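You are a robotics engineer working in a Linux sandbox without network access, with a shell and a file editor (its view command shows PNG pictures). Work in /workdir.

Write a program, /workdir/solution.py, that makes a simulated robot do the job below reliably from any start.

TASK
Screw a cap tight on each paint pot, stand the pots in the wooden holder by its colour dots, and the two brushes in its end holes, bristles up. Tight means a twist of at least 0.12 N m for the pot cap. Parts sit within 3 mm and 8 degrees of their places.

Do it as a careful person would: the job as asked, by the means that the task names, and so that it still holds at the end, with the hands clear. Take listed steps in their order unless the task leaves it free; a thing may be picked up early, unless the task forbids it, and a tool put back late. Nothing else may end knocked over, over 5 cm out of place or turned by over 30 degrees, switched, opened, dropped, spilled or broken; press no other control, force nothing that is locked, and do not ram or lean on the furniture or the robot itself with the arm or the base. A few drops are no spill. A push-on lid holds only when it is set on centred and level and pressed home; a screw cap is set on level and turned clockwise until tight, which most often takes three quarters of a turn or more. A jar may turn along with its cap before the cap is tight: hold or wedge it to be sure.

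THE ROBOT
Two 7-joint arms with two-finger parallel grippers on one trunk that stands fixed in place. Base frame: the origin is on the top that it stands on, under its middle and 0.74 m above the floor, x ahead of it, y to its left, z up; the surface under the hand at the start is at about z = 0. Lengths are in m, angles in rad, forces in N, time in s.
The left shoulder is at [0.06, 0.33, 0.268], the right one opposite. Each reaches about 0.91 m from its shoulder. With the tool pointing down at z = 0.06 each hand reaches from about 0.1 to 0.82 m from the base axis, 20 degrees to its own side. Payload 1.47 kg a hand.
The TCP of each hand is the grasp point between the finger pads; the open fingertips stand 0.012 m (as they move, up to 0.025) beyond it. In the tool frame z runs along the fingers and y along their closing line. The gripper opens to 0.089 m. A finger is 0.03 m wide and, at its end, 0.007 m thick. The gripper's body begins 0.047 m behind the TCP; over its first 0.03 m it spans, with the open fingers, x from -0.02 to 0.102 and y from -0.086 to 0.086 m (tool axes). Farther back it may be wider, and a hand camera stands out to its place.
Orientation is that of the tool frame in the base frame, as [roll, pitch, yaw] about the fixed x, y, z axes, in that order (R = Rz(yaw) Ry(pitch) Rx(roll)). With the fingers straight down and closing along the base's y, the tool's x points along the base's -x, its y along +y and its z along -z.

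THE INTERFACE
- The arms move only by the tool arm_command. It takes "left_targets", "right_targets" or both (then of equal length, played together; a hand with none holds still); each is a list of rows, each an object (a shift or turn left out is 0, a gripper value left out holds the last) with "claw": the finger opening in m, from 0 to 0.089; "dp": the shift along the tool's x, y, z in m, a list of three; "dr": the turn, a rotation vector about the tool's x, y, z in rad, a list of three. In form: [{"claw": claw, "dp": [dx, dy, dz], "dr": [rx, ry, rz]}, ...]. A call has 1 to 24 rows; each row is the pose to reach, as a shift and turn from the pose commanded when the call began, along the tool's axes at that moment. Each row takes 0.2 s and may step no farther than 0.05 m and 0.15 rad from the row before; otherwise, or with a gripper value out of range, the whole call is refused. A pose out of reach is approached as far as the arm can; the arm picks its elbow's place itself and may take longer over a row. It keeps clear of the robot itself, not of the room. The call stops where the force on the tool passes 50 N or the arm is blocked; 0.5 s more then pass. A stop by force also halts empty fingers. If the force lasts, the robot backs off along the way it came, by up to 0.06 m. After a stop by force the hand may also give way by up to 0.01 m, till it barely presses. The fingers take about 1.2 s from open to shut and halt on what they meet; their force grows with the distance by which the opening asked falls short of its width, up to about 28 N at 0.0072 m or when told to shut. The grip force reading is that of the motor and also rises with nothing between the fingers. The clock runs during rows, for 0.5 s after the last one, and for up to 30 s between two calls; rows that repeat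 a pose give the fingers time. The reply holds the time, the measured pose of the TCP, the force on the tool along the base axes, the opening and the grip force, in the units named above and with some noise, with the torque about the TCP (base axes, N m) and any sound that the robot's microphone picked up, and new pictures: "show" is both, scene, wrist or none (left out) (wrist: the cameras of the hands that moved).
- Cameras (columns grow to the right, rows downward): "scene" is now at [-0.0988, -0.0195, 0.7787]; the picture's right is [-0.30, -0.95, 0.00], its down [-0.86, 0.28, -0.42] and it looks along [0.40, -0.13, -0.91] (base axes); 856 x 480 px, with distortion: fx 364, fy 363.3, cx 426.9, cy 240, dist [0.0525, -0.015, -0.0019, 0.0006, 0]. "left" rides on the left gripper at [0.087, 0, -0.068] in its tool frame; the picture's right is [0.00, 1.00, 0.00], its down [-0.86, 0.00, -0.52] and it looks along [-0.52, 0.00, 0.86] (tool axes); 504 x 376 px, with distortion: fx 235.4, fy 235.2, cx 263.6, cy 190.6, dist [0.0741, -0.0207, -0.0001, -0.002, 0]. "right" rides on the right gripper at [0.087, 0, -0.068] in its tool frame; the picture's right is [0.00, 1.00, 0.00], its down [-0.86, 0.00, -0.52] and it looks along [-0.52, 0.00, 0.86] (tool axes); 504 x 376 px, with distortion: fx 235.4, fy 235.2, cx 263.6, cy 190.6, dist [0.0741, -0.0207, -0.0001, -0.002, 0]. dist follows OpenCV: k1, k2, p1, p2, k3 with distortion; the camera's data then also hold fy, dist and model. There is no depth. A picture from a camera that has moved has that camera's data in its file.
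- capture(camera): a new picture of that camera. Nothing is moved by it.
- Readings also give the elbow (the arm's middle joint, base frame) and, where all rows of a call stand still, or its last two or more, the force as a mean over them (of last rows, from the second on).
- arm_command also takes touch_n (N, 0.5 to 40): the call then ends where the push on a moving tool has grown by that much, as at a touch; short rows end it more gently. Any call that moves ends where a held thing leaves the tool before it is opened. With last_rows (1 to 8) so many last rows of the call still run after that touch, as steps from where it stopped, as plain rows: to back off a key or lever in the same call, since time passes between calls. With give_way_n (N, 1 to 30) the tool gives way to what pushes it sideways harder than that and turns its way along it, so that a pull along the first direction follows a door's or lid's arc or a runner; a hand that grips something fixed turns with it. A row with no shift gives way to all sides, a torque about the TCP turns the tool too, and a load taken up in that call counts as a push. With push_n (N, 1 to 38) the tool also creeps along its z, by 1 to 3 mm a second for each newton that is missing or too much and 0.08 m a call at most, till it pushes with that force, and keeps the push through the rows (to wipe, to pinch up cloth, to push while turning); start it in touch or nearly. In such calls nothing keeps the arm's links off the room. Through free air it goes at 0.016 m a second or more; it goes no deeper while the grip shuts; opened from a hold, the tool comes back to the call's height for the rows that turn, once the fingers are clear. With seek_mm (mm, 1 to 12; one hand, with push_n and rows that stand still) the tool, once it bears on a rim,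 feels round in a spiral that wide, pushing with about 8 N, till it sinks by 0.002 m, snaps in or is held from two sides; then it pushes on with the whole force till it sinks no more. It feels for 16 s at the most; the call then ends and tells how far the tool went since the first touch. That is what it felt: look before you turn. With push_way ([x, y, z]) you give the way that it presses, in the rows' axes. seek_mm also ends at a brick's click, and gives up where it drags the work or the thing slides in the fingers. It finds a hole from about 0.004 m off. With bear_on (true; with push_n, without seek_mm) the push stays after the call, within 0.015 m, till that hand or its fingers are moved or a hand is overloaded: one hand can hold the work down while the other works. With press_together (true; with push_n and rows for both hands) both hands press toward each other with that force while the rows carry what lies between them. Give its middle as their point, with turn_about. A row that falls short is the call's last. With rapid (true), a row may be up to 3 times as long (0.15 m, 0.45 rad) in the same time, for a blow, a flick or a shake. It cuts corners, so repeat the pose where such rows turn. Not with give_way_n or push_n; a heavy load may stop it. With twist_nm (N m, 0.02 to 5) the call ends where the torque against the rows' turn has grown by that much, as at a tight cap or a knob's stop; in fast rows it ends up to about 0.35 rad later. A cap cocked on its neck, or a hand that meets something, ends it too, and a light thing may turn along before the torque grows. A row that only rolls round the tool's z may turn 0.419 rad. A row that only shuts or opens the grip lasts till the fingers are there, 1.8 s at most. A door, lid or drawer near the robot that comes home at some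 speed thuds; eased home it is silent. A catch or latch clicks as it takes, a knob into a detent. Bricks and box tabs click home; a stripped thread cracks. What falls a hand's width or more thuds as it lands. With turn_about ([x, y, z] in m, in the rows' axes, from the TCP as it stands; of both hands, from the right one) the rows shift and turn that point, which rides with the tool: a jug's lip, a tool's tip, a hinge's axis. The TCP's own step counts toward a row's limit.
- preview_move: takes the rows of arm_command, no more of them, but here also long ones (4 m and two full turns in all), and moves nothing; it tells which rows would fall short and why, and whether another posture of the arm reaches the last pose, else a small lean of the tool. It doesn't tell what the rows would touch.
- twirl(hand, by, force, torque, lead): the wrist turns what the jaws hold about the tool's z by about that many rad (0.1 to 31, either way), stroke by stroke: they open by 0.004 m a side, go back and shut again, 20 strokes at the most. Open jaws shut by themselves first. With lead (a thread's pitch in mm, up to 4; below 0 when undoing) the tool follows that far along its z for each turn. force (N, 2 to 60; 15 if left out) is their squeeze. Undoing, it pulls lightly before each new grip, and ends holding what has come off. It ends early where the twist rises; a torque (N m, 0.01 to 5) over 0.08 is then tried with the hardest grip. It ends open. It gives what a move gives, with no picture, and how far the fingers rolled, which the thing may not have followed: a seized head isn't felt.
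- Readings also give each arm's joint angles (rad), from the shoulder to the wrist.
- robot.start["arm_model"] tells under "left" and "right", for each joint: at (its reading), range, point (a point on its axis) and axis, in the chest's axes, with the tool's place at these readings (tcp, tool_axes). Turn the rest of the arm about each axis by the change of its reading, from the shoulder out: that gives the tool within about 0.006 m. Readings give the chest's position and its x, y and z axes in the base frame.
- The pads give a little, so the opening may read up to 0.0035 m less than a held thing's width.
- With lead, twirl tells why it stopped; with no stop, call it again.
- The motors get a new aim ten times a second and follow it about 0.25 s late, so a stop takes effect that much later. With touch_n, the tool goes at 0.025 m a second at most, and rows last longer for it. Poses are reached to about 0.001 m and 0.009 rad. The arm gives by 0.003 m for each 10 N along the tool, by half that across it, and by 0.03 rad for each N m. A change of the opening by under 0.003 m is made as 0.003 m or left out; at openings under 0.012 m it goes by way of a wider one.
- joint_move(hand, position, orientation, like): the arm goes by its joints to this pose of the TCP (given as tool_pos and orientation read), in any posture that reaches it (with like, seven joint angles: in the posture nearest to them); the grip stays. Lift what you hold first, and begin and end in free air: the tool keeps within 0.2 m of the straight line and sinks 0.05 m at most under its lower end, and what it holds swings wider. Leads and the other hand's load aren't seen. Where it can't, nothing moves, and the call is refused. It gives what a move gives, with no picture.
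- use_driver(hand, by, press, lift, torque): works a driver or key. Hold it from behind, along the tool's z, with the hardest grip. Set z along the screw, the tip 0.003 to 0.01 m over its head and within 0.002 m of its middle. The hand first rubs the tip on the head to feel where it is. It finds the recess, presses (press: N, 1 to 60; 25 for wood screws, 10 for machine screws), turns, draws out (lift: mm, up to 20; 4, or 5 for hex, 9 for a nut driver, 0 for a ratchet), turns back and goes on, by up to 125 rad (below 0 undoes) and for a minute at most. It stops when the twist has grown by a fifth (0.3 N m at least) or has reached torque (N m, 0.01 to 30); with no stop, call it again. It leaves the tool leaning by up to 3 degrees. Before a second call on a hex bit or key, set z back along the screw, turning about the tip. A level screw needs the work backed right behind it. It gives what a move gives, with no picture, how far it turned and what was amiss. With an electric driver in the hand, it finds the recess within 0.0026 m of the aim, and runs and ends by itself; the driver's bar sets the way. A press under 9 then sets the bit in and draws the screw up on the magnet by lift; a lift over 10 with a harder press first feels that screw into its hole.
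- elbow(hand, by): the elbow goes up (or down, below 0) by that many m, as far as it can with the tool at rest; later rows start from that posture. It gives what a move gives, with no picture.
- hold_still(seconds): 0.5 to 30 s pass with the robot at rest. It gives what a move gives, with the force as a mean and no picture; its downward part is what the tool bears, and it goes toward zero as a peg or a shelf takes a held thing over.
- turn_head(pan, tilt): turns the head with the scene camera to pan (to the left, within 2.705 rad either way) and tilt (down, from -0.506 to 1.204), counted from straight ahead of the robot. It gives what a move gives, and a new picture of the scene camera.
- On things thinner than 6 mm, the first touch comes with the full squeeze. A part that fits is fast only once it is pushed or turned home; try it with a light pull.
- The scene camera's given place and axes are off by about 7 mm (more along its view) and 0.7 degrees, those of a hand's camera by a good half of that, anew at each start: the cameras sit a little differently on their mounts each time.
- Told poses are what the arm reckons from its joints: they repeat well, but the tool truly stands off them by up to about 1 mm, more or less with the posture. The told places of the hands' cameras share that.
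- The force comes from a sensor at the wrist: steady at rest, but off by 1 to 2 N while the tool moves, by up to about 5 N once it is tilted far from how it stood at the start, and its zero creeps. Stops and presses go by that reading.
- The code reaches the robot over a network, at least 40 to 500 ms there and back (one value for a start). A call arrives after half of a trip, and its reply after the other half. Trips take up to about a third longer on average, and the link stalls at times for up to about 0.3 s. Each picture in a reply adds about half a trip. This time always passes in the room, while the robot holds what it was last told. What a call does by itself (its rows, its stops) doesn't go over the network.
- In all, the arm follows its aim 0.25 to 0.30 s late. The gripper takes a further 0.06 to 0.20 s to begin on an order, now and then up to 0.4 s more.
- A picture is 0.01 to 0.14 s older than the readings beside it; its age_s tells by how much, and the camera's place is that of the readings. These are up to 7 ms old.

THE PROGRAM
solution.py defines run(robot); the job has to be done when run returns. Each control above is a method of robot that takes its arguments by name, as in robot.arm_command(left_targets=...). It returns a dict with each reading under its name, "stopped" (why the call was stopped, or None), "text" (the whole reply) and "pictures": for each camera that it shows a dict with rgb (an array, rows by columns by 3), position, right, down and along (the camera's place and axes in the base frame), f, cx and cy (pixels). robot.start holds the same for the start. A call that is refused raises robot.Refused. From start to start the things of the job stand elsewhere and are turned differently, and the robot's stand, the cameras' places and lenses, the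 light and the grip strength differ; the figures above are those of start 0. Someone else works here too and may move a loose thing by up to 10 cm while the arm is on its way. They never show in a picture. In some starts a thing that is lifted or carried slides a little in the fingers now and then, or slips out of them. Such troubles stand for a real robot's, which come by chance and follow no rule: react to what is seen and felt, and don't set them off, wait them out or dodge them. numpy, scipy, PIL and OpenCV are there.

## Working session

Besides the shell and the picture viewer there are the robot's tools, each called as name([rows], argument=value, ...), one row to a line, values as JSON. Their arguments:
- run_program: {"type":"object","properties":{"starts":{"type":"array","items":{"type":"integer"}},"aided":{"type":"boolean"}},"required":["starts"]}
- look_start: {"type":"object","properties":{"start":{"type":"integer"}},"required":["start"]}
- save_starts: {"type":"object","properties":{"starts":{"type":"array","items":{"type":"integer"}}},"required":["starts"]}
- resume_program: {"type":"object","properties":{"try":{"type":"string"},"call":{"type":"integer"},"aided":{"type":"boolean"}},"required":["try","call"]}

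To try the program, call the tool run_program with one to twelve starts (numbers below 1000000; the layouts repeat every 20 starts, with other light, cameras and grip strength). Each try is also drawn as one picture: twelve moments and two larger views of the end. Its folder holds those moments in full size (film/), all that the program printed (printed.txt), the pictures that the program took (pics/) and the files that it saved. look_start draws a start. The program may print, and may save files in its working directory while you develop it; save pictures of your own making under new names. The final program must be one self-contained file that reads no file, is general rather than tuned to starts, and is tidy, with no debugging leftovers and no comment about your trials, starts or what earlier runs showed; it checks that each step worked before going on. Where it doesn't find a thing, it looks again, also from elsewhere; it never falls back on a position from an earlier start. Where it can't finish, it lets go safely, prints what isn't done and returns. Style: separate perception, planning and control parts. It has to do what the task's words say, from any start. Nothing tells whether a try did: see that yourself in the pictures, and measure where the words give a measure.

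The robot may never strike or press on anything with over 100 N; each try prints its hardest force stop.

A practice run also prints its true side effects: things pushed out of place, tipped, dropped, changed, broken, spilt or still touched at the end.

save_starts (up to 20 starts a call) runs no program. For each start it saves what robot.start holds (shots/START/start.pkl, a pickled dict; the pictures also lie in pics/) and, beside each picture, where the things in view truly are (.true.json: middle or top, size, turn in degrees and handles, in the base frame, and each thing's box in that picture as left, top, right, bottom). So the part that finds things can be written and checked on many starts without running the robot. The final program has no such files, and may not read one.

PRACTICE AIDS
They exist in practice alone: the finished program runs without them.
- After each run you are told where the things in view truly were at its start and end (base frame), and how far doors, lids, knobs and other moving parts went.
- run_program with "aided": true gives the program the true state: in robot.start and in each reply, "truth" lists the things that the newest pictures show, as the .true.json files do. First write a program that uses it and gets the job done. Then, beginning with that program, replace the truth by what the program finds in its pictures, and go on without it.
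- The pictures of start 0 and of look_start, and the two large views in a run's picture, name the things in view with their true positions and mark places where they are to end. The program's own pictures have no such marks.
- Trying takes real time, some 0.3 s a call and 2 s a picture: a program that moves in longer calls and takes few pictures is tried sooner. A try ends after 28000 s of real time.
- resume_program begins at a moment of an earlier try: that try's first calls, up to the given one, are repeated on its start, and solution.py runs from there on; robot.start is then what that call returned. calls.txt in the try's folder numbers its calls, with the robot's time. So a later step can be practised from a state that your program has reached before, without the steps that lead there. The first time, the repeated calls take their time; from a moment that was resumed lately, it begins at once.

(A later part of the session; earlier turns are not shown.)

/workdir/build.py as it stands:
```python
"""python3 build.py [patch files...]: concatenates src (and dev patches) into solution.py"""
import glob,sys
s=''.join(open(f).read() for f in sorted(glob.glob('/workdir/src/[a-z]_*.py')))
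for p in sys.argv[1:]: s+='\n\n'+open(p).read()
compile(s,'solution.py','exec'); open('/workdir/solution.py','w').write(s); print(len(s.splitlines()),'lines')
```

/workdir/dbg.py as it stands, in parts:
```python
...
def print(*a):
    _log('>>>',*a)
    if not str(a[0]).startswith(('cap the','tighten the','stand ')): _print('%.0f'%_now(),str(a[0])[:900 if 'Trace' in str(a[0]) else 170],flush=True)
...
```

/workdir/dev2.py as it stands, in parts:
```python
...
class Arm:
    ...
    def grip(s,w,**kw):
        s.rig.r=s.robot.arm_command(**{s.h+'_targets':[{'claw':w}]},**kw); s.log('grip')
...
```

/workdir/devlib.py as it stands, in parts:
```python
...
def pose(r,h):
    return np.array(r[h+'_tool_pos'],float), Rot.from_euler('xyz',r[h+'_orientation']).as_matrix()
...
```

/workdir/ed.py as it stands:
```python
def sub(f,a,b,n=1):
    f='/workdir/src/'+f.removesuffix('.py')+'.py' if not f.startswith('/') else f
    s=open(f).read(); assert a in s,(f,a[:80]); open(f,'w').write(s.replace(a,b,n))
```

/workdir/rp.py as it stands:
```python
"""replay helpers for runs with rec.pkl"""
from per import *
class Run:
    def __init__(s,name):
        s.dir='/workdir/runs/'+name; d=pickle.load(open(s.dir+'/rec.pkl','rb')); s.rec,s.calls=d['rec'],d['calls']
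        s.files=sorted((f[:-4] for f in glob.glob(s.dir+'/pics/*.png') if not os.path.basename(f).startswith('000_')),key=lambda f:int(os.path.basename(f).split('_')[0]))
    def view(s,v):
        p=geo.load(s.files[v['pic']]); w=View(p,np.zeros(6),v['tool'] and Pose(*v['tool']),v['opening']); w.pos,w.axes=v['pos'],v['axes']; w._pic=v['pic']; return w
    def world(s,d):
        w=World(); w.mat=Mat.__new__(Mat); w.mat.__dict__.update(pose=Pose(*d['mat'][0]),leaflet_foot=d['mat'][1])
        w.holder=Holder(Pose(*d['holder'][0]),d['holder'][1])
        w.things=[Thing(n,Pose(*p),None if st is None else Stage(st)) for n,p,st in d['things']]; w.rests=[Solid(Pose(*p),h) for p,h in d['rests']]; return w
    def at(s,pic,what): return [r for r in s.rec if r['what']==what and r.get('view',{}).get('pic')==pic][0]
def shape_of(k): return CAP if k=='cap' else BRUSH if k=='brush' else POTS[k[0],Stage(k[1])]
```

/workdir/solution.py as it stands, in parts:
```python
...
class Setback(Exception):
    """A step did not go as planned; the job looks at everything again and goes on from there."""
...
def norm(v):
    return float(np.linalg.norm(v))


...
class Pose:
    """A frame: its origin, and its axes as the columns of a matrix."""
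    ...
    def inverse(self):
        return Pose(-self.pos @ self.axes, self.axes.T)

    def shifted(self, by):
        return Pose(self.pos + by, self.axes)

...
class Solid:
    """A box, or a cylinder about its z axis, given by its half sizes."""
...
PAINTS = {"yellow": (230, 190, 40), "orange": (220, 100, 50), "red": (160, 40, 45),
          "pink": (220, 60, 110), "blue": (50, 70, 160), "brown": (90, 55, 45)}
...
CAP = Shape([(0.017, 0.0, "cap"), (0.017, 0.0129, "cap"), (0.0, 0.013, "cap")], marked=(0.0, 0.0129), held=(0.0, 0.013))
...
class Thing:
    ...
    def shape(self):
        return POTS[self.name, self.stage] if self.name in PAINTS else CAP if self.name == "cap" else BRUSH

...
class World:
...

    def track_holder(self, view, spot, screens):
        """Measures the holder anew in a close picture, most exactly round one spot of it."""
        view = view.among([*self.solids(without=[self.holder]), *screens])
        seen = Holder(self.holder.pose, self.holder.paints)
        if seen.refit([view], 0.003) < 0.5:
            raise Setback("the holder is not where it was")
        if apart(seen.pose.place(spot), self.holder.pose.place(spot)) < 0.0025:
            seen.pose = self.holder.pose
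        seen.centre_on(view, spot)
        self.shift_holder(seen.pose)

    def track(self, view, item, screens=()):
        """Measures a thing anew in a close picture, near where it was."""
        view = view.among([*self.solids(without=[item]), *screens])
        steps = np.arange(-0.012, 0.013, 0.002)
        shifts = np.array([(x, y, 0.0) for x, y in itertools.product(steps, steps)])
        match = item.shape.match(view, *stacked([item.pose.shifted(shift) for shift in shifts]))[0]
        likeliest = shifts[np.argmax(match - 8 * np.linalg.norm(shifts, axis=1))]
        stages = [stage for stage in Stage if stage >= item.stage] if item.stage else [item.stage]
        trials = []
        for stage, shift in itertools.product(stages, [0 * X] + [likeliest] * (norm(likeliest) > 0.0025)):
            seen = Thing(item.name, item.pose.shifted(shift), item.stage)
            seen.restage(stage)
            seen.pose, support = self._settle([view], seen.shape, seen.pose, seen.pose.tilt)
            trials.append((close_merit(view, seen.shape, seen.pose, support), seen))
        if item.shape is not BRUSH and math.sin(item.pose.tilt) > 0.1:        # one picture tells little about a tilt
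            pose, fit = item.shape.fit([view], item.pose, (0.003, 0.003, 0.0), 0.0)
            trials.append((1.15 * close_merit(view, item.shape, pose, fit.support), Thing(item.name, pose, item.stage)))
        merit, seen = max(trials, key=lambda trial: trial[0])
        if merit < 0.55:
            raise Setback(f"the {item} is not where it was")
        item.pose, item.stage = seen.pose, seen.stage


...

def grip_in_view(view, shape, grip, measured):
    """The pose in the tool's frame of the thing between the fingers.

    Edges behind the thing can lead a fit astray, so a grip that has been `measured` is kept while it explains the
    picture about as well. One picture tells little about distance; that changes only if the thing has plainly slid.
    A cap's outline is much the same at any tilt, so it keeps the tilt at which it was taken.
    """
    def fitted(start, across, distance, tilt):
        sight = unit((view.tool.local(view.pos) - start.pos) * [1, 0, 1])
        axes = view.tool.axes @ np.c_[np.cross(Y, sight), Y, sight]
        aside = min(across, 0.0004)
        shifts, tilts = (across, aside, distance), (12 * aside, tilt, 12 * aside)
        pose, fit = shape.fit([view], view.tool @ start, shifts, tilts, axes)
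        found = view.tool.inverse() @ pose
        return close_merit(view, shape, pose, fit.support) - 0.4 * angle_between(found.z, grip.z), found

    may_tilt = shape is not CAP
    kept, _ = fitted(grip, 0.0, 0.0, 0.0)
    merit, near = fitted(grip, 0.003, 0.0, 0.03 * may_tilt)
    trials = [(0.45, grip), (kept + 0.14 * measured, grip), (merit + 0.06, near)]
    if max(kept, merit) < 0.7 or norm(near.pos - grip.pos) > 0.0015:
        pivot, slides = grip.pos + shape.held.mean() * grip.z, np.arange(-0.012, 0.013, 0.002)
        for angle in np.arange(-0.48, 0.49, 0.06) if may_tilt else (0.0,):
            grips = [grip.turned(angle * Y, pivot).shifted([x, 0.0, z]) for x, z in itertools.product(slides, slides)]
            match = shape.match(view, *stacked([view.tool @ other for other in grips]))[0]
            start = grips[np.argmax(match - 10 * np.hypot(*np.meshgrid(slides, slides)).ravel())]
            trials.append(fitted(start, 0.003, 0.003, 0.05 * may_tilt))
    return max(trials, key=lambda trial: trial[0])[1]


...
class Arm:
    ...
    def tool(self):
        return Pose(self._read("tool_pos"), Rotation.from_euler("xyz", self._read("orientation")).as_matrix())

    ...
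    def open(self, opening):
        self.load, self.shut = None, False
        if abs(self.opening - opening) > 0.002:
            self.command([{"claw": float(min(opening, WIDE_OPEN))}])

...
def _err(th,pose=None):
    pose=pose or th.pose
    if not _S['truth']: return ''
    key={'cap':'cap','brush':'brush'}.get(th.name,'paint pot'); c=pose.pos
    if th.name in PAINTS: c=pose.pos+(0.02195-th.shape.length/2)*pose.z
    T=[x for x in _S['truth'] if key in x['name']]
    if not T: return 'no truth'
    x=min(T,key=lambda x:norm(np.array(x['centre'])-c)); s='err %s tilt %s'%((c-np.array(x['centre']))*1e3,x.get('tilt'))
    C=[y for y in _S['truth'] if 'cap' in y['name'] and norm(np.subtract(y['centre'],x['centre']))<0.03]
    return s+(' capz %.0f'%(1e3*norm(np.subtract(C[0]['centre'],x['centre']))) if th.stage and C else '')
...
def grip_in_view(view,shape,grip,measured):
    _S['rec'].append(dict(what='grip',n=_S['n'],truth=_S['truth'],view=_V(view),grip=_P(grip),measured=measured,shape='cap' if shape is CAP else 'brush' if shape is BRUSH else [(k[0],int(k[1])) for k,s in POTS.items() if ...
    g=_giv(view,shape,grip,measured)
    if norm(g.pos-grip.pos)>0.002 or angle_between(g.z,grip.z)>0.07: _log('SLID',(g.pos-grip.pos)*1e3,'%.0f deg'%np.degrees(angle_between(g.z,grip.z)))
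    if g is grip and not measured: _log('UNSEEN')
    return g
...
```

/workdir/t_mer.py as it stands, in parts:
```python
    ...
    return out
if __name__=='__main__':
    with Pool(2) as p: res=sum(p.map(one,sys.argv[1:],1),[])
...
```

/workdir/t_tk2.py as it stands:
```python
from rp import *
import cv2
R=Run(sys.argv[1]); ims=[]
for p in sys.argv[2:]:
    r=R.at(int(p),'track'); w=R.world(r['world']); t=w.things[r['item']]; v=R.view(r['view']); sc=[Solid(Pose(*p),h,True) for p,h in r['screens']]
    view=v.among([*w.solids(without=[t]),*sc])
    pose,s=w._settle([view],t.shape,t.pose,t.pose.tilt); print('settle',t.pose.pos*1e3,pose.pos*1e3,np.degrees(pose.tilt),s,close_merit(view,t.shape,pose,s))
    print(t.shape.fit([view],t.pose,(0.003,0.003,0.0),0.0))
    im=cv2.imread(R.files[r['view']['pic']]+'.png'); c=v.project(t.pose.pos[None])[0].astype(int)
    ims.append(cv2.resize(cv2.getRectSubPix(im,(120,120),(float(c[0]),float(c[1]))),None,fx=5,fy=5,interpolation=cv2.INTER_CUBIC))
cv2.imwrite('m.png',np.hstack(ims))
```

```bash
cd /workdir && python3 build.py > /dev/null; for s in 304 314 318; do echo == $s; grep -v travel runs/032_start$s/log.txt | grep -E -B2 -A30 'setback while' | grep -E -B0 -e 'setback' -e 'track.*(brown|pink)' -e '^ +(brown|pink)' -e check_load | cut -c1-150 | head -24; done; echo == 303;  grep -v travel runs/032_start303/log.txt | grep -B32 'does not go home' | cut -c1-150 | grep -v 'stop arm'
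```

```text
== 304
 822.2 #482  track: p75 brown pot0 [422.5  91.8  31. ] t0 err [ 0.5  0.8 -0. ] tilt 0
 824.8 #484  check_load: p76 grip [-0.3  0.6 19.1] z [  0.1  -0.1 -57.3] cap [422.5  94.3  62.7] t0 err [ 0.5  1.3 -0.3] tilt 0
 824.8 #484  >>> setback while trying to cap the brown pot: the brown pot is not where it was
--
 827.6 #486      check_load: p77 grip [-0.3  0.6 19.1] z [  0.1  -0.1 -57.3] cap [234.1  80.8  39.6] t0 err [1.1 0.8 0.6] tilt 0
--
         pink pot4 [431.4  17.2  32.2] t0 err [-1.6 -0.8 -0. ] tilt 0 capz 18
         brown pot0 [421.1  90.4  31. ] t0 err [-0.9 -0.6 -0. ] tilt 0
--
 903.2 #520  check_load: p88 grip [ 0.1 -0.2 19.6] z [ -0.    0.1 -57.3] cap [230.7  79.3  55.4] t0 err [-1.3 -0.7  0.4] tilt 0
 905.7 #522  check_load: p89 grip [ 0.1 -0.2 19.6] z [ -0.    0.1 -57.3] cap [421.3  90.8  81. ] t0 err [-1.7 -1.2  0. ] tilt 0
 905.7 #522  track: p89 brown pot0 [420.9  90.   31. ] t0 err [-1.1 -1.  -0. ] tilt 0
 907.5 #524  check_load: p90 grip [ 0.1 -0.2 19.6] z [ -0.    0.1 -57.3] cap [418.8  89.6  63.8] t1 err [-1.2 -1.4 -0.2] tilt 0
 907.5 #524  >>> setback while trying to cap the brown pot: the brown pot is not where it was
--
 910.4 #526      check_load: p91 grip [ 0.1 -0.2 19.6] z [ -0.    0.1 -57.3] cap [229.6  79.1  39.3] t0 err [-1.4 -0.9  0.3] tilt 0
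--
         pink pot4 [431.6  17.3  32.2] t0 err [-1.4 -0.7 -0. ] tilt 0 capz 18
         brown pot0 [421.2  90.4  31. ] t0 err [-0.8 -0.6 -0. ] tilt 0
--
 988.5 #560  check_load: p102 grip [ 0.7 -0.4 20.2] z [ -0.1  -0.  -57.3] cap [231.7  78.4  55.5] t0 err [-1.3 -0.6 -0.5] tilt 0
 991.0 #562  check_load: p103 grip [ 0.7 -0.4 20.2] z [ -0.1  -0.  -57.3] cap [421.6  89.9  81.2] t0 err [-1.4 -1.1 -0.8] tilt 0
 991.0 #562  track: p103 brown pot0 [421.2  90.2  31. ] t0 err [-0.8 -0.8 -0. ] tilt 0
 992.8 #564  check_load: p104 grip [ 0.7 -0.4 20.2] z [ -0.1  -0.  -57.3] cap [420.1  87.8  63.2] t0 err [-0.9 -1.2 -0.8] tilt 0
== 314
 489.9 #253  check_load: p40 grip [-2.   0.5 20.8] z [ -0.2   0.4 -57.3] cap [214.3  10.   55.1] t0 err [-0.7 -0.  -0.9] tilt 0
 493.1 #255  check_load: p41 grip [-2.   0.5 20.8] z [ -0.2   0.4 -57.3] cap [453.9  -4.6  79.9] t0 err [-1.1  0.4 -1.1] tilt 0
 493.1 #255  >>> setback while trying to cap the pink pot: the pink pot is not where it was
--
 496.5 #257      check_load: p42 grip [-2.   0.5 20.8] z [ -0.2   0.4 -57.3] cap [215.9  10.1  39.4] t0 err [-1.1  0.1 -0.6] tilt 0
--
         pink pot0 [491.5  21.6  31. ] t0 err [ 0.5 -1.4 -0. ] tilt 0
--
         brown pot0 [446.3  56.5  31. ] t0 err [ 0.3 -1.5 -0. ] tilt 0
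--
 577.6 #291  check_load: p53 grip [-0.3 -0.5 20.3] z [ -0.1   0.  -57.3] cap [217.4   9.   55.5] t0 err [ 0.4 -2.   0.5] tilt 0
 580.9 #293  check_load: p54 grip [-0.3 -0.5 20.3] z [ -0.1   0.  -57.3] cap [490.9  21.9  80.7] t0 err [ 0.9 -1.1  0.7] tilt 0
 580.9 #293  track: p54 pink pot0 [491.6  22.4  31. ] t0 err [ 0.6 -0.6 -0. ] tilt 0
 583.2 #295  check_load: p55 grip [-0.3 -0.5 20.3] z [ -0.1   0.  -57.3] cap [489.6  22.1  63.9] t0 err [ 0.6 -0.9 -0.1] tilt 0
 583.2 #295  track: p55 pink pot0 [491.4  22.5  30.9] t0 err [ 0.4 -0.5 -0.1] tilt 0
== 318
1176.2 #596  >>> setback while trying to stand the brown pot in the holder: the brown pot is not where it was
--
         pink pot4 [313.5 -92.8  38.2] t0 err [-0.5  0.2 -0. ] tilt 0 capz 18
--
         brown pot4 [404.1  21.6  32.2] t0 err [-0.9 -0.4 -0. ] tilt 0 capz 18
--
1237.0 #621  track: p107 brown pot4 [405.   22.3  32.2] t0 err [ 0.   0.3 -0. ] tilt 0 capz 18
--
1244.7 #626  check_load: p108 grip [-2.3  0.9 33. ] z [  1.7  -0.1 -57.3] brown pot4 [406.2  21.7  71.1] t1 err [ 1.2 -0.3 -1.1] tilt 0 capz 17
1248.5 #628  check_load: p109 grip [-2.3  0.9 33. ] z [  1.7  -0.1 -57.3] brown pot4 [ 312.5 -176.3   77.6] t0 err [ 0.5 -0.3 -0.6] tilt 1 capz 18
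--
1251.0 #630  check_load: p110 grip [-2.3  0.9 33. ] z [  1.7  -0.1 -57.3] brown pot4 [ 312.9 -175.7   60. ] t0 err [-0.2  0.3 -1.2] tilt 1 capz 17
--
1280.6 #644  check_load: p112 grip [ 6.9 -0.6 15.6] z [ 52.2  -0.2 -23.7] brush [306.1 158.4  64.3] t90 err [-1.9 -0.6 -0.7] tilt 90
1289.0 #648  check_load: p113 grip [ 6.9 -0.6 15.6] z [ 52.2  -0.2 -23.7] brush [312.6  75.7 126.1] t0 err [-1.4 -1.3 -0.9] tilt 0
--
1291.9 #650  check_load: p114 grip [ 6.9 -0.6 15.6] z [ 52.2  -0.2 -23.7] brush [312.1  73.6 108.4] t0 err [-0.9 -2.4 -0.6] tilt 0
== 303
         blue pot0 [ 408.4 -128.5   31. ] t0 err [-0.6 -1.5 -0. ] tilt 0
         orange pot4 [413.7 163.9  32.2] t0 err [ 1.7 -0.1 -0. ] tilt 0 capz 18
         brown pot0 [415.6  92.2  31. ] t0 err [ 1.6  0.2 -0. ] tilt 0
         brush [308.4 210.4  24.7] t90 err [ 0.4  0.4 -0.3] tilt 90
         brush [ 306.7 -261.1   24.7] t90 err [-1.3 -1.1 -0.3] tilt 90
         cap [ 206.5 -133.3   15.5] t0 err [-0.5 -1.3 -0.5] tilt 0
         cap [134.1  19.2  10.1] t17 err [ 1.1  0.2 -0.9] tilt 18
 703.9 #373  >>> cap the blue pot
 736.4 #378  track: p64 cap [ 208.7 -132.    15.5] t0 err [ 1.7 -0.  -0.5] tilt 0
 743.1 #381  clasp: left 0.0336 tool [ 209.4 -131.9   35.2]
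 744.5 #383  check_load: p65 grip [-0.5  0.1 19. ] z [ -0.1  -0.1 -57.3] cap [ 210.1 -132.6   56. ] t0 err [ 1.1 -0.6  0. ] tilt 0
 747.4 #385  SLID [-1.6  0.1  1.2] 0 deg
 747.4 #385  check_load: p66 grip [-2.2  0.2 20.2] z [ -0.1  -0.  -57.3] cap [ 410.  -128.6   79.8] t0 err [ 1.   1.4 -1.2] tilt 0
 747.4 #385  track: p66 blue pot0 [ 410.6 -127.3   30.9] t0 err [ 1.6 -0.3 -0.1] tilt 0
 749.7 #387  check_load: p67 grip [-2.2  0.2 20.2] z [ -0.1  -0.  -57.3] cap [ 412.2 -127.6   63.6] t0 err [ 1.2  1.4 -1.4] tilt 0
 749.7 #387  track: p67 blue pot0 [ 410.4 -127.3   30.9] t0 err [ 1.4 -0.3 -0.1] tilt 0
 753.0 #389  lower: False off [ 0.3 -0.2  5.7]
 753.0 #390  check_load: p68 grip [-2.2  0.2 20.2] z [ -0.1  -0.  -57.3] cap [ 411.7 -128.3   62.6] t0 err [ 0.7  0.7 -0.4] tilt 0
 753.0 #390  track: p68 blue pot0 [ 410.5 -127.4   30.9] t0 err [ 1.5 -0.4 -0.1] tilt 0
 756.4 #392  lower: False off [ 0.6 -0.5  5.5]
 756.4 #393  check_load: p69 grip [-2.2  0.2 20.2] z [ -0.1  -0.  -57.3] cap [ 412.5 -128.8   63.5] t0 err [ 1.5  1.2 -0.5] tilt 0
 756.4 #393  track: p69 blue pot0 [ 411.3 -128.    30.9] t0 err [ 1.3 -0.  -0.1] tilt 0
 759.7 #395  lower: False off [0.  1.2 5.6]
 759.7 #396  check_load: p70 grip [-2.2  0.2 20.2] z [ -0.1  -0.  -57.3] cap [ 412.6 -127.6   62.8] t0 err [ 0.6  1.4 -1.2] tilt 0
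 759.7 #396  track: p70 blue pot0 [ 411.4 -128.1   30.9] t0 err [ 1.4 -0.1 -0.1] tilt 0
 763.2 #398  lower: False off [ 1.  -2.4  5.6]
 763.2 #399  check_load: p71 grip [-2.2  0.2 20.2] z [ -0.1  -0.  -57.3] cap [ 413.5 -131.4   63.2] t0 err [ 0.5  0.6 -0.8] tilt 1
 763.2 #399  track: p71 blue pot0 [ 411.7 -128.8   30.9] t0 err [ 1.7  0.2 -0.1] tilt 0
 766.5 #401  lower: False off [1.4 0.7 5.5]
 766.5 #402  check_load: p72 grip [-2.2  0.2 20.2] z [ -0.1  -0.  -57.3] cap [ 414.6 -129.2   63.3] t1 err [ 0.6  0.8 -0.7] tilt 1
 766.5 #402  track: p72 blue pot0 [ 412.  -128.8   30.9] t0 err [ 1.   0.2 -0.1] tilt 0
 770.0 #404  lower: False off [-0.8 -0.5  5.3]
 770.0 #404  >>> setback while trying to cap the blue pot: the cap does not go home
```

```bash
cd /workdir && grep -v travel runs/032_start318/log.txt | grep 'brown pot4' | tail -9 | head -4 | cut -c1-140; sed -i 's/^    print(t.shape.fit.*$//' t_tk2.py; python3 t_tk2.py 032_start304 75 76 90 | cut -c1-200; python3 - <<'E'
from rp import *
R=Run('032_start318'); print([r['view']['pic'] for r in R.rec if r['what']=='track' and 590<r['n']<600])
E
```

```text
 962.4 #480  check_load: p72 grip [ 0.8 -0.5 32.9] z [  0.9   0.4 -57.3] brown pot4 [404.9  21.8  71.7] t1 err [-0.1 -0.2  0.5] tilt 0 capz 
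 972.0 #484  check_load: p73 grip [ 0.8 -0.5 32.9] z [  0.9   0.4 -57.3] brown pot4 [269.3  48.2 182.9] t1 err [-0.7 -0.8 -0.3] tilt 0 capz 
 997.8 #497  check_load: p74 grip [ 0.8 -0.5 32.9] z [  0.9   0.4 -57.3] brown pot4 [403.2  22.4  55.7] t0 err [-0.8 -0.6  0.5] tilt 1 capz 
         brown pot4 [404.1  21.6  32.2] t0 err [-0.9 -0.4 -0. ] tilt 0 capz 18
settle [421.04  90.05  30.95] [422.51  91.84  30.95] 0.00011459665254114654 0.6515151515151515 0.5944377407791389
settle [422.51  91.84  30.95] [421.98  91.19  29.41] 1.287943960406755 0.5482758620689656 0.509354665334536
settle [420.89  90.01  30.95] [420.77  89.89  30.95] 0.00011459665254114654 0.5865384615384616 0.5303849490601219
[97]
```

View /workdir/m.png

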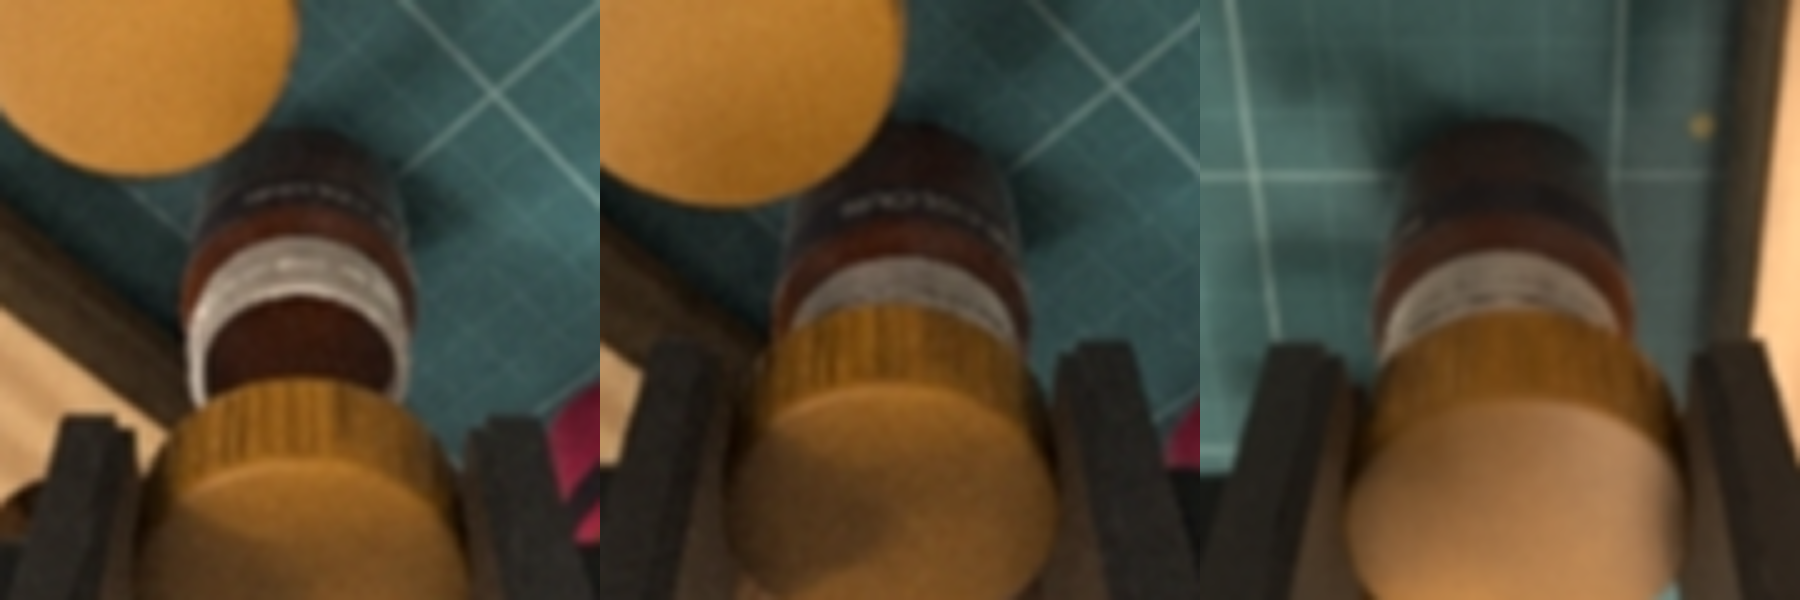

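```bash
cd /workdir && sed -n 1,243p src/b_view.py | sed -n '/^class Outline/,$p' | head -130; sed -n '/^def colour_step/,/^$/p' src/b_view.py; grep -n -A12 '^PAINTS\|^COLOURS' src/b_view.py | head -30
```

```text
class Outline:
    """Points on the edges of a body, with the edges' directions there."""
    points: np.ndarray
    along: np.ndarray
    inward: np.ndarray       # across the edge, the way in which the colour step is counted
    step: np.ndarray         # direction of that step in RGB; zero where any change of colour will do

    @staticmethod
    def join(parts):
        return Outline(*(np.concatenate([getattr(part, name) for part in parts])
                         for name in ("points", "along", "inward", "step")))

    def only(self, keep):
        return Outline(self.points[keep], self.along[keep], self.inward[keep], self.step[keep])

    def placed(self, pose):
        return Outline(pose.place(self.points), self.along @ pose.axes.T, self.inward @ pose.axes.T, self.step)


def spokes(count):
    """Level unit vectors, evenly spread."""
    angles = (np.arange(count) + 0.5) * math.tau / count
    return np.stack([np.cos(angles), np.sin(angles), np.zeros(count)], 1)


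def circle(centre, radius, count, step=(0, 0, 0)):
    out = spokes(count)
    return Outline(centre + radius * out, np.cross(UP, out), -out, np.tile(unit(step), (count, 1)))


def segment(a, b, count, inward=(0, 0, 0), step=(0, 0, 0)):
    share = (np.arange(count)[:, None] + 0.5) / count
    return Outline(a + share * (b - a), *(np.tile(unit(v), (count, 1)) for v in (b - a, inward, step)))


def find_edges(view, outline, reach):
    """Looks up to `reach` pixels to either side of each outline point for its colour step.

    Returns the pixels found, the edges' normals and the strengths of the steps.
    """
    pixels = view.project(outline.points)
    along = unit(view.project(outline.points + 2e-4 * outline.along) - pixels)
    normal = along[:, ::-1] * [-1, 1]
    inward = view.project(outline.points + 2e-4 * outline.inward) - pixels
    normal *= np.where(np.sum(normal * inward, -1) < 0, -1, 1)[:, None]
    offsets = np.arange(-reach - 1.5, reach + 1.51, 0.5)
    line = pixels[:, None] + offsets[:, None] * normal[:, None]
    colours = sum(view.sample(line + shift * along[:, None]) for shift in (-1, 0, 1)) / 3
    change = (colours[:, 4:] - colours[:, :-4]) / 2
    slope = np.linalg.norm(change, axis=-1)
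    alike = np.where(outline.step.any(1)[:, None], np.einsum("nkc,nc->nk", unit(change), outline.step), 1.0)
    offsets = offsets[2:-2]
    peak = (slope[:, 1:-1] >= slope[:, :-2]) & (slope[:, 1:-1] >= slope[:, 2:])
    merit = (slope * np.interp(alike, [-0.3, 0.1, 0.4], [0.05, 0.35, 1.0]))[:, 1:-1]
    merit *= peak * np.exp(-0.35 * (offsets[1:-1] / reach) ** 2)
    rows, best = np.arange(len(pixels)), merit.argmax(1) + 1
    before, top, after = (slope[rows, best + k] for k in (-1, 0, 1))
    shift = offsets[best] + 0.25 * np.clip((before - after) / np.minimum(before - 2 * top + after, -1e-6), -1, 1)
    return pixels + shift[:, None] * normal, normal, np.maximum(merit[rows, best - 1], 0)


@dataclass
class Fit:
    values: np.ndarray
    support: float           # share of the visible outline that lies on a matching edge
    count: int               # number of outline points in sight


def fit_outline(outline_for, staging, start, spread, reaches=(6, 4, 2.5, 1.5), faint=2.0):
    """Moves a body until its outline lies on the edges in the pictures.

    outline_for(eye) is the body's outline in its own frame; staging(values) is a list of
    (view, pose of the body); spread is how far each value is thought to be off.
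    """
    start, spread = np.array(start, float), np.array(spread, float)
    values = start.copy()
    for reach in reaches:
        outlines, edges = [], []
        for view, pose in staging(values):
            outline = outline_for(pose.local(view.pos))
            outlines.append(outline.only(view.shows(pose.place(outline.points), reach + 3)))
            edges.append(find_edges(view, outlines[-1].placed(pose), reach))
        found, normal, strength = (np.concatenate(part) for part in zip(*edges))
        if len(found) < 8:
            return Fit(values, 0.0, len(found))

        def across_edges(trial):
            pixels = [view.project(pose.place(o.points)) for (view, pose), o in zip(staging(trial), outlines)]
            return np.sum((np.concatenate(pixels) - found) * normal, -1)

        miss = -across_edges(values)
        slopes = np.stack([(across_edges(values + 1e-3 * nudge) + miss) / 1e-3 for nudge in np.diag(spread)], 1)
        trust = ramp(strength, faint, 4 * faint)
        off, change = (values - start) / spread, np.zeros(len(values))
        for scale in (1.0, 0.5, 0.3, 0.2, 0.2):
            weight = trust / (1 + ((miss - slopes @ change) / max(scale * reach, 0.6)) ** 2) ** 2 / 0.7 ** 2
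            weighted = slopes.T * weight
            change = np.linalg.solve(weighted @ slopes + np.eye(len(values)), weighted @ miss - off)
        values = values + change * spread
    return Fit(values, float(np.mean((trust > 0) & (np.abs(miss - slopes @ change) < 0.9))), len(found))

def colour_step(before, after):
    """The direction in RGB of an edge between two colours, whatever their shading; zero if one is not known."""
    if not (before and after):
        return np.zeros(3)
    if {before, after} & {"white", "black"}:
        return unit(np.subtract(TINTS[after], TINTS[before]))
    return unit(unit(TINTS[after]) - unit(TINTS[before]))

8:PAINTS = {"yellow": (230, 190, 40), "orange": (220, 100, 50), "red": (160, 40, 45),
9-          "pink": (220, 60, 110), "blue": (50, 70, 160), "brown": (90, 55, 45)}
10:COLOURS = {   # hue and its tolerance in degrees, range of saturation, range of value
11-    "yellow": (46.5, 3.5, (0.55, 1.0), (55, 999)),
12-    "orange": (18.5, 4.0, (0.64, 1.0), (70, 999)),
13-    "red": (0.0, 5.0, (0.55, 1.0), (35, 999)),
14-    "pink": (341.0, 6.0, (0.50, 1.0), (50, 999)),
15-    "blue": (222.0, 9.0, (0.50, 1.0), (30, 999)),
16-    "brown": (15.0, 6.0, (0.22, 0.56), (22, 105)),
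17-    "cap": (35.0, 3.5, (0.55, 1.0), (45, 999)),
18-    "wood": (32.0, 7.0, (0.30, 0.50), (80, 999)),
19-    "green": (132.0, 16.0, (0.30, 1.0), (30, 999)),
20-    "bristle": (45.0, 12.0, (0.18, 0.40), (85, 999)),
21-    "mat": (190.0, 12.0, (0.28, 0.70), (25, 999)),
22-    "white": (0.0, 180.0, (0.0, 0.20), (85, 999)),
```

```bash
cd /workdir && python3 t_tk2.py 032_start318 97 107 | cut -c1-200; cat runs/03[12]_*/log.txt | grep -E 'track: p[0-9]+ (cap|[a-z]+ pot)' | grep -E ' t[1-5] err' | cut -c1-130; cat runs/03[12]_*/log.txt | grep -c -E 'track: p[0-9]+ (cap|[a-z]+ pot)'; cat runs/03[12]_*/log.txt | grep -E 'track: p[0-9]+ (cap|[a-z]+ pot)' | grep -E ' t0 err' | grep -v -E ' (15\.5|6\.5|31\. |30\.9|34\.1|34\.2|33\.5|33\.4|32\.8|32\.2|32\.1)\]' | cut -c1-130 | head
```

```text
settle [405.3   22.14  32.15] [404.14  20.96  32.15] 0.00011459665254114654 0.6447368421052632 0.5345213043416268
settle [404.08  21.56  32.15] [405.01  22.27  32.15] 0.00011459665254114654 0.7697368421052632 0.739371118259113
 359.0 #207    track: p36 red pot1 [ 396.3 -311.9   35.8] t1 err [-0.7  1.   1.6] tilt 0 capz 22
 565.5 #283    track: p45 pink pot1 [435.5  60.1  34.5] t1 err [-0.5  0.1  0.4] tilt 0 capz 22
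 722.3 #366    track: p56 blue pot1 [410.3 -78.8  35. ] t1 err [ 1.3 -0.9  0.8] tilt 0 capz 22
 962.4 #477    track: p79 brown pot1 [439.4 133.9  34.8] t1 err [-0.5 -0.1  0.6] tilt 0 capz 22
1241.6 #630  track: p106 brown pot4 [435.3 134.   32. ] t2 err [-0.6  0.  -0.2] tilt 0 capz 18
 706.2 #435    track: p78 blue pot2 [ 458.6 -176.1   34.7] t1 err [0.6 0.9 1.2] tilt 0 capz 21
 558.2 #269    track: p49 red pot2 [ 487.3 -224.3   35.3] t1 err [ 0.3 -0.4  1.8] tilt 0 capz 21
 431.6 #209    track: p36 red pot1 [ 457.5 -244.6   35.1] t1 err [-0.5  1.4  1. ] tilt 0 capz 22
 456.0 #221    track: p37 red pot2 [ 457.  -243.6   34.5] t1 err [0.  1.3 1. ] tilt 0 capz 21
 843.2 #446    track: p69 brown pot1 [459.6 -20.5  35.1] t1 err [-0.4  0.5  1. ] tilt 0 capz 22
 572.0 #357  track: p55 blue pot0 [ 460.8 -128.1   29.2] t1 err [ 1.8 -1.1 -1.8] tilt 0
 382.3 #198  track: p35 red pot0 [ 383.  -189.9   30.5] t1 err [ 1.   0.1 -0.5] tilt 0
 883.5 #459    track: p89 blue pot1 [ 412.4 -130.9   35.6] t1 err [-0.6 -1.   1.4] tilt 0 capz 22
 930.2 #483    track: p91 blue pot3 [ 410.9 -134.    33.9] t1 err [-1.1 -0.1  1.1] tilt 0 capz 19
 418.0 #241    track: p42 red pot1 [ 480.8 -237.9   35.4] t1 err [1.9 1.  1.3] tilt 0 capz 22
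 591.9 #301    track: p56 pink pot1 [490.7  22.4  34.4] t1 err [ 0.7 -0.6  0.3] tilt 0 capz 22
 824.6 #448    track: p68 brown pot1 [436.8  94.5  35.2] t1 err [-1.2  0.5  1.1] tilt 0 capz 22
 409.2 #243    track: p40 red pot2 [ 374.4 -168.7   34.7] t1 err [-0.6 -0.7  1.2] tilt 0 capz 21
965
 591.8 #346  track: p55 blue pot0 [ 409. -229.   31.] t0 err [ 0. -1. -0.] tilt 0
 227.7 #110  track: p22 orange pot0 [469. 147.  31.] t0 err [-1. -0. -0.] tilt 0
  76.5 #38  track: p11 yellow pot0 [459. -58.  31.] t0 err [ 0.  1. -0.] tilt 0
```

View /workdir/m.png

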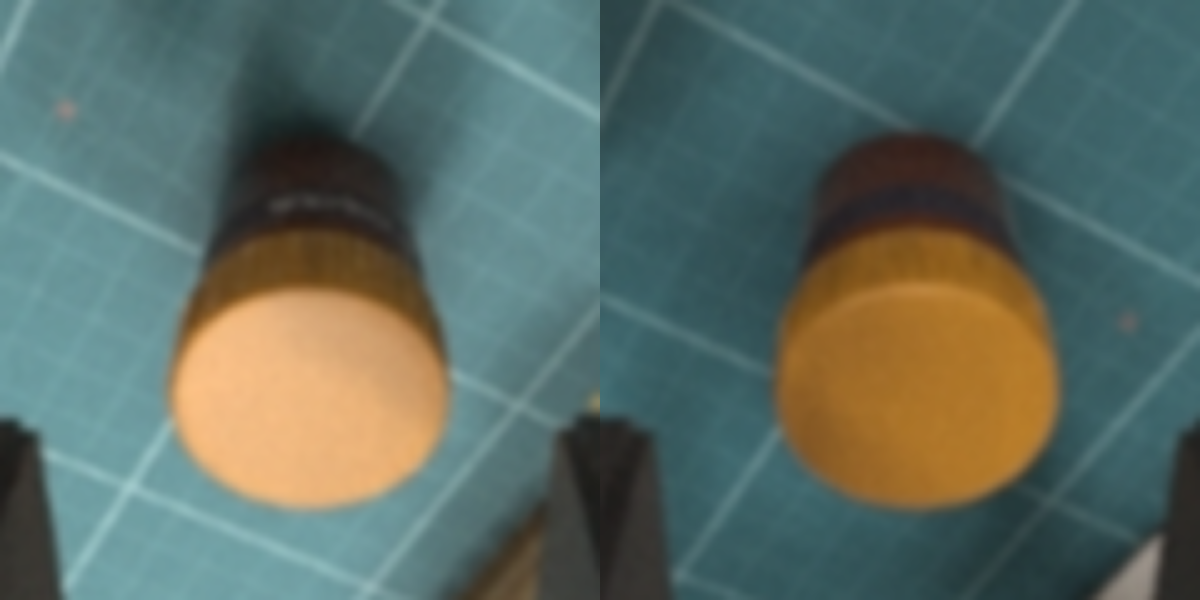

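```bash
cd /workdir && cp solution.py /tmp/old_solution.py && python3 - <<'E'
from ed import sub
sub('e_world',"""        if merit < 0.55:
            raise Setback(f"the {item} is not where it was")""","""        stayed = norm(seen.pose.pos - item.pose.pos) < 0.0025
        if merit < (0.4 if stayed else 0.55):        # a dark pot may show only half of its outline against the mat
            raise Setback(f"the {item} is not where it was")""")
sub('e_world',"""        found = view.tool.inverse() @ pose
""","""        found = view.tool.inverse() @ pose
        slide = found.pos + shape.held.mean() * found.z - pivot
        if distance and norm(slide) < 0.004:
            found = found.shifted(-(slide @ sight) * sight)
""")
sub('e_world',"""    may_tilt = shape is not CAP
""","""    may_tilt, pivot = shape is not CAP, grip.pos + shape.held.mean() * grip.z
""")
sub('e_world',"""        pivot, slides = grip.pos + shape.held.mean() * grip.z, np.arange(-0.012, 0.013, 0.002)
""","""        slides = np.arange(-0.012, 0.013, 0.002)
""")
E
python3 build.py && cat > t_gs.py <<'E'
from rp import *
from multiprocessing import Pool
OLD={'__name__':'old'}; src=open('/tmp/old_solution.py').read(); i=src.index('def grip_in_view'); j=src.index('\n\n\n',i)
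G=dict(grip_in_view.__globals__); exec(src[i:j],G); old=G['grip_in_view']
def one(name):
    R=Run(name); out=[]
    for r in R.rec:
        if r['what']!='grip': continue
        v=R.view(r['view']); k=r['shape']; sh=shape_of(k); g0=Pose(*r['grip']); nm=k if isinstance(k,str) else k[0]
        b=grip_in_view(v,sh,g0,r['measured'])
        if norm(b.pos-g0.pos)<1e-9: continue
        a=old(v,sh,g0,r['measured'])
        if norm(a.pos-b.pos)<3e-4: continue
        key={'cap':'cap','brush':'brush'}.get(nm,'paint pot'); E=[]
        for g in (g0,a,b):
            P=v.tool@g; c=P.pos+((0.02195-sh.length/2)*P.z if nm in PAINTS else 0)
            x=min((x for x in r['truth'] if key in x['name']),key=lambda x:norm(c-x['centre'])); e=c-x['centre']+[0,0,0.0005*(nm=='cap' and False)]
            E.append(v.tool.axes.T@e*1e3)
        out.append((name,v._pic,nm,r['measured'],E))
    return out
if __name__=='__main__':
    with Pool(2) as p: res=sum(p.map(one,sys.argv[1:],1),[])
    for r in res[:30]: print(r[:4],*[np.round(e,1) for e in r[4]])
    for kind in ('cap','brush','pot'):
        E=np.array([r[4] for r in res if r[2]==kind or (kind=='pot' and r[2] in PAINTS)])
        if len(E): print(kind,len(E),'rms prior/old/new',np.round(np.sqrt((E**2).mean(0)),2).tolist())
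E
timeout 570 python3 t_gs.py $(cd runs; ls -d 031_* 032_*)
```

```text
2182 lines
('031_start300', 94, 'brown', False) [ 3.   1.6 -0.8] [1.  0.5 0.2] [ 2.5  0.5 -1.4]
('031_start300', 100, 'brush', False) [0.4 2.7 0.3] [0.  1.7 0.7] [0.4 1.7 0.3]
('031_start307', 23, 'cap', False) [ 1.3 -0.9 -0.7] [ 0.3 -0.6  0.1] [ 1.2 -0.6 -0.8]
('031_start307', 25, 'cap', True) [ 0.3 -0.1  0.9] [-1.2 -0.1  2. ] [ 0.1 -0.1  0.7]
('031_start307', 59, 'cap', False) [ 1.1 -0.5 -0.9] [-0.4 -0.3 -0.1] [ 0.7 -0.3 -1.3]
('031_start307', 69, 'cap', False) [ 0.8 -0.2  0.2] [-0.4  0.1  0.9] [ 0.5  0.1 -0. ]
('031_start307', 79, 'cap', False) [ 0.7 -0.9 -0.7] [-0.2 -0.6  0. ] [ 0.6 -0.6 -0.8]
('031_start307', 98, 'red', True) [ 0.8  0.2 -1.3] [-0.1  0.1  0.4] [ 1.2  0.1 -1.1]
('031_start307', 113, 'brush', False) [-3.   0.5  1.6] [-1.6  0.1  1.7] [-2.1  0.1  2.4]
('031_start308', 20, 'cap', False) [ 1.7 -0.5  0.3] [ 0.  -0.8  0.9] [ 1.1 -0.8 -0.2]
('031_start309', 36, 'cap', False) [ 1.9 -0.   0.3] [-0.1  0.5  0.6] [ 1.   0.5 -0.6]
('031_start309', 46, 'orange', False) [-1.9  1.2  0. ] [0.7 1.  0.4] [-0.3  1.   1.6]
('031_start309', 51, 'cap', True) [-0.7  0.4  2.3] [ 0.6  0.4 -0.8] [-1.6  0.4  1.3]
('031_start309', 70, 'pink', False) [ 1.1 -1.3 -0.1] [-0.2 -0.7 -0.6] [ 0.3 -0.7 -1.1]
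('031_start309', 90, 'brown', False) [-2.2  0.5 -0.4] [-0.   0.3 -0.4] [-1.   0.3  0.6]
('031_start309', 94, 'yellow', False) [ 0.9 -0.3 -0.3] [-0.8  0.3  0.3] [ 0.4  0.3 -1.2]
('031_start309', 102, 'red', False) [ 2.5 -1.3 -0.3] [-0.2 -0.7  0.5] [ 1.2 -0.7 -1.2]
('031_start309', 111, 'blue', False) [ 1.9 -0.3  0.5] [-0.3  0.2  0.9] [ 0.8  0.2 -0.3]
('031_start309', 116, 'brown', False) [ 1.4  0.1 -0.1] [-0.7  0.7  0.5] [ 0.4  0.7 -0.7]
('031_start309', 120, 'brush', False) [-4.   0.8  1.1] [-1.8  0.5  1.1] [-3.   0.5  2.2]
('031_start309', 126, 'brush', False) [-0.3 -1.   0.6] [-1.4 -0.2  0.6] [-0.9 -0.2  0. ]
('031_start310', 52, 'red', False) [-0.1  0.9  0. ] [ 0.2  1.  -1.3] [-0.6  1.  -0.3]
('031_start310', 70, 'cap', False) [ 2.1  1.2 -0.1] [-0.4  0.8  0.5] [ 0.9  0.8 -1.1]
('031_start310', 117, 'brush', False) [0.3 0.1 0.8] [-1.   0.2  1. ] [-0.3  0.2  0.3]
('031_start311', 52, 'pink', False) [-2.1 -0.1 -0.6] [-1.3  0.2 -0.7] [-1.6  0.2 -0.3]
('031_start311', 98, 'orange', False) [1.2 0.3 0. ] [-0.1  0.2  0.2] [ 0.7  0.2 -0.6]
('031_start311', 118, 'brush', False) [-0.   1.2  0.2] [-1.   1.   0.5] [-0.4  1.  -0.1]
('031_start312', 11, 'cap', True) [ 1.2 -0.5 -0.9] [-0.8 -0.4  0.9] [ 1.1 -0.4 -1. ]
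('031_start312', 80, 'orange', False) [1.9 0.4 0.3] [ 0.  -0.1  0.8] [ 1.2 -0.1 -0.6]
('031_start312', 101, 'brush', False) [ 1.   1.2 -0.3] [-1.1  0.6  0.1] [ 0.   0.6 -1.1]
cap 31 rms prior/old/new [[1.56, 1.07, 0.96], [0.89, 0.87, 0.85], [1.32, 0.87, 0.86]]
brush 22 rms prior/old/new [[2.49, 1.25, 1.12], [1.44, 0.84, 1.07], [1.97, 0.84, 1.57]]
pot 50 rms prior/old/new [[1.83, 1.06, 0.5], [0.79, 0.83, 0.72], [1.08, 0.83, 0.9]]
```

```bash
cd /workdir && python3 - <<'E'
from ed import sub
sub('e_world',"""        slide = found.pos + shape.held.mean() * found.z - pivot
        if distance and norm(slide) < 0.004:
            found = found.shifted(-(slide @ sight) * sight)
""","")
sub('e_world',"""    may_tilt, pivot = shape is not CAP, grip.pos + shape.held.mean() * grip.z
""","""    may_tilt = shape is not CAP
""")
sub('e_world',"""        slides = np.arange(-0.012, 0.013, 0.002)
""","""        pivot, slides = grip.pos + shape.held.mean() * grip.z, np.arange(-0.012, 0.013, 0.002)
""")
E
python3 build.py && cat > t_gv.py <<'E'
from rp import *
from multiprocessing import Pool
src=open('/workdir/solution.py').read(); i=src.index('def grip_in_view'); j=src.index('\n\n\n',i); base=src[i:j]
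def variant(*subs):
    s=base
    for a,b in subs: assert a in s; s=s.replace(a,b)
    G=dict(grip_in_view.__globals__); exec(s,G); return G['grip_in_view']
N="fitted(grip, 0.003, 0.0, 0.03 * may_tilt)"
V={'now':variant(),
   'd1':variant((N,"fitted(grip, 0.003, 0.0 if measured else 0.001, 0.03 * may_tilt)")),
   'd3':variant((N,"fitted(grip, 0.003, 0.0 if measured else 0.003, 0.03 * may_tilt)")),
   'vert':variant(("        aside =","        if not measured and distance == 0: axes = view.tool.axes\n        aside ="),),
   'vert.5':variant(("        aside =","        if not measured and distance == 0.0005: axes = view.tool.axes\n        aside ="),(N,"fitted(grip, 0.003, 0.0 if measured else 0.0005, 0.03 * may_tilt)")),
   }
def one(name):
    R=Run(name); out=[]; G={}; rec=R.rec
    for n,r in enumerate(rec):
        if r['what']!='grip' or r['shape']=='brush': continue
        v=R.view(r['view']); k=r['shape']; sh=shape_of(k); nm=k if isinstance(k,str) else k[0]
        for vn,f in V.items(): G[vn]=f(v,sh,G[vn] if r['measured'] else Pose(*r['grip']),r['measured'])
        nx=rec[n+1]
        if nx['what'] not in('track','track_holder') or nx['view']['pic']!=v._pic: continue
        w=R.world(nx['world']); ref=np.zeros(3)
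        if nx['what']=='track':
            t=w.things[nx['item']]
            try: w.track(v,t,[Solid(Pose(*p),h,True) for p,h in nx['screens']])
            except Setback: continue
            x=min((x for x in r['truth'] if 'paint pot' in x['name']),key=lambda x:norm(t.pose.pos-x['centre'])); ref=t.pose.pos-x['centre']
        E=[]
        for vn in V:
            P=v.tool@G[vn]; c=P.pos+((0.02195-sh.length/2)*P.z if nm in PAINTS else 0)
            x=min((x for x in r['truth'] if ('cap' if nm=='cap' else 'paint pot') in x['name']),key=lambda x:norm(c-x['centre']))
            E.append(v.tool.axes.T@(c-x['centre']-ref)*1e3)
        out.append((name,v._pic,nm=='cap',E))
    return out
if __name__=='__main__':
    with Pool(2) as p: res=sum(p.map(one,sys.argv[1:],1),[])
    for cap in (True,False):
        E=np.array([r[3] for r in res if r[2]==cap]); print('cap' if cap else 'pot',len(E))
        for k,vn in enumerate(V): print('  ',vn,'mean',np.round(E[:,k].mean(0),2),'rms',np.round(np.sqrt((E[:,k]**2).mean(0)),2),'>1.3:',(np.hypot(*E[:,k,:2].T)>1.3).sum(),'max %.1f'%np.hypot(*E[:,k,:2].T).max())
E
timeout 575 python3 t_gv.py $(cd runs; ls -d 031_* 032_*)
```

```text
2179 lines
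cap 290
   now mean [-0.29  0.02  0.21] rms [0.8  0.37 0.68] >1.3: 40 max 2.4
   d1 mean [-0.32  0.02  0.24] rms [0.66 0.37 0.57] >1.3: 18 max 2.5
   d3 mean [-0.39  0.02  0.31] rms [0.71 0.37 0.62] >1.3: 25 max 2.6
   vert mean [-0.27  0.01  0.18] rms [0.61 0.37 0.51] >1.3: 14 max 2.4
   vert.5 mean [-0.32  0.02  0.24] rms [0.61 0.37 0.52] >1.3: 18 max 2.3
pot 263
   now mean [-0.18 -0.2   0.05] rms [0.96 0.76 0.62] >1.3: 93 max 2.6
   d1 mean [-0.28 -0.2   0.2 ] rms [0.84 0.75 0.43] >1.3: 72 max 2.2
   d3 mean [-0.36 -0.2   0.29] rms [0.85 0.75 0.5 ] >1.3: 78 max 2.3
   vert mean [-0.01 -0.2  -0.18] rms [0.73 0.75 0.42] >1.3: 51 max 2.2
   vert.5 mean [-0.24 -0.2   0.14] rms [0.79 0.75 0.4 ] >1.3: 72 max 2.2
```

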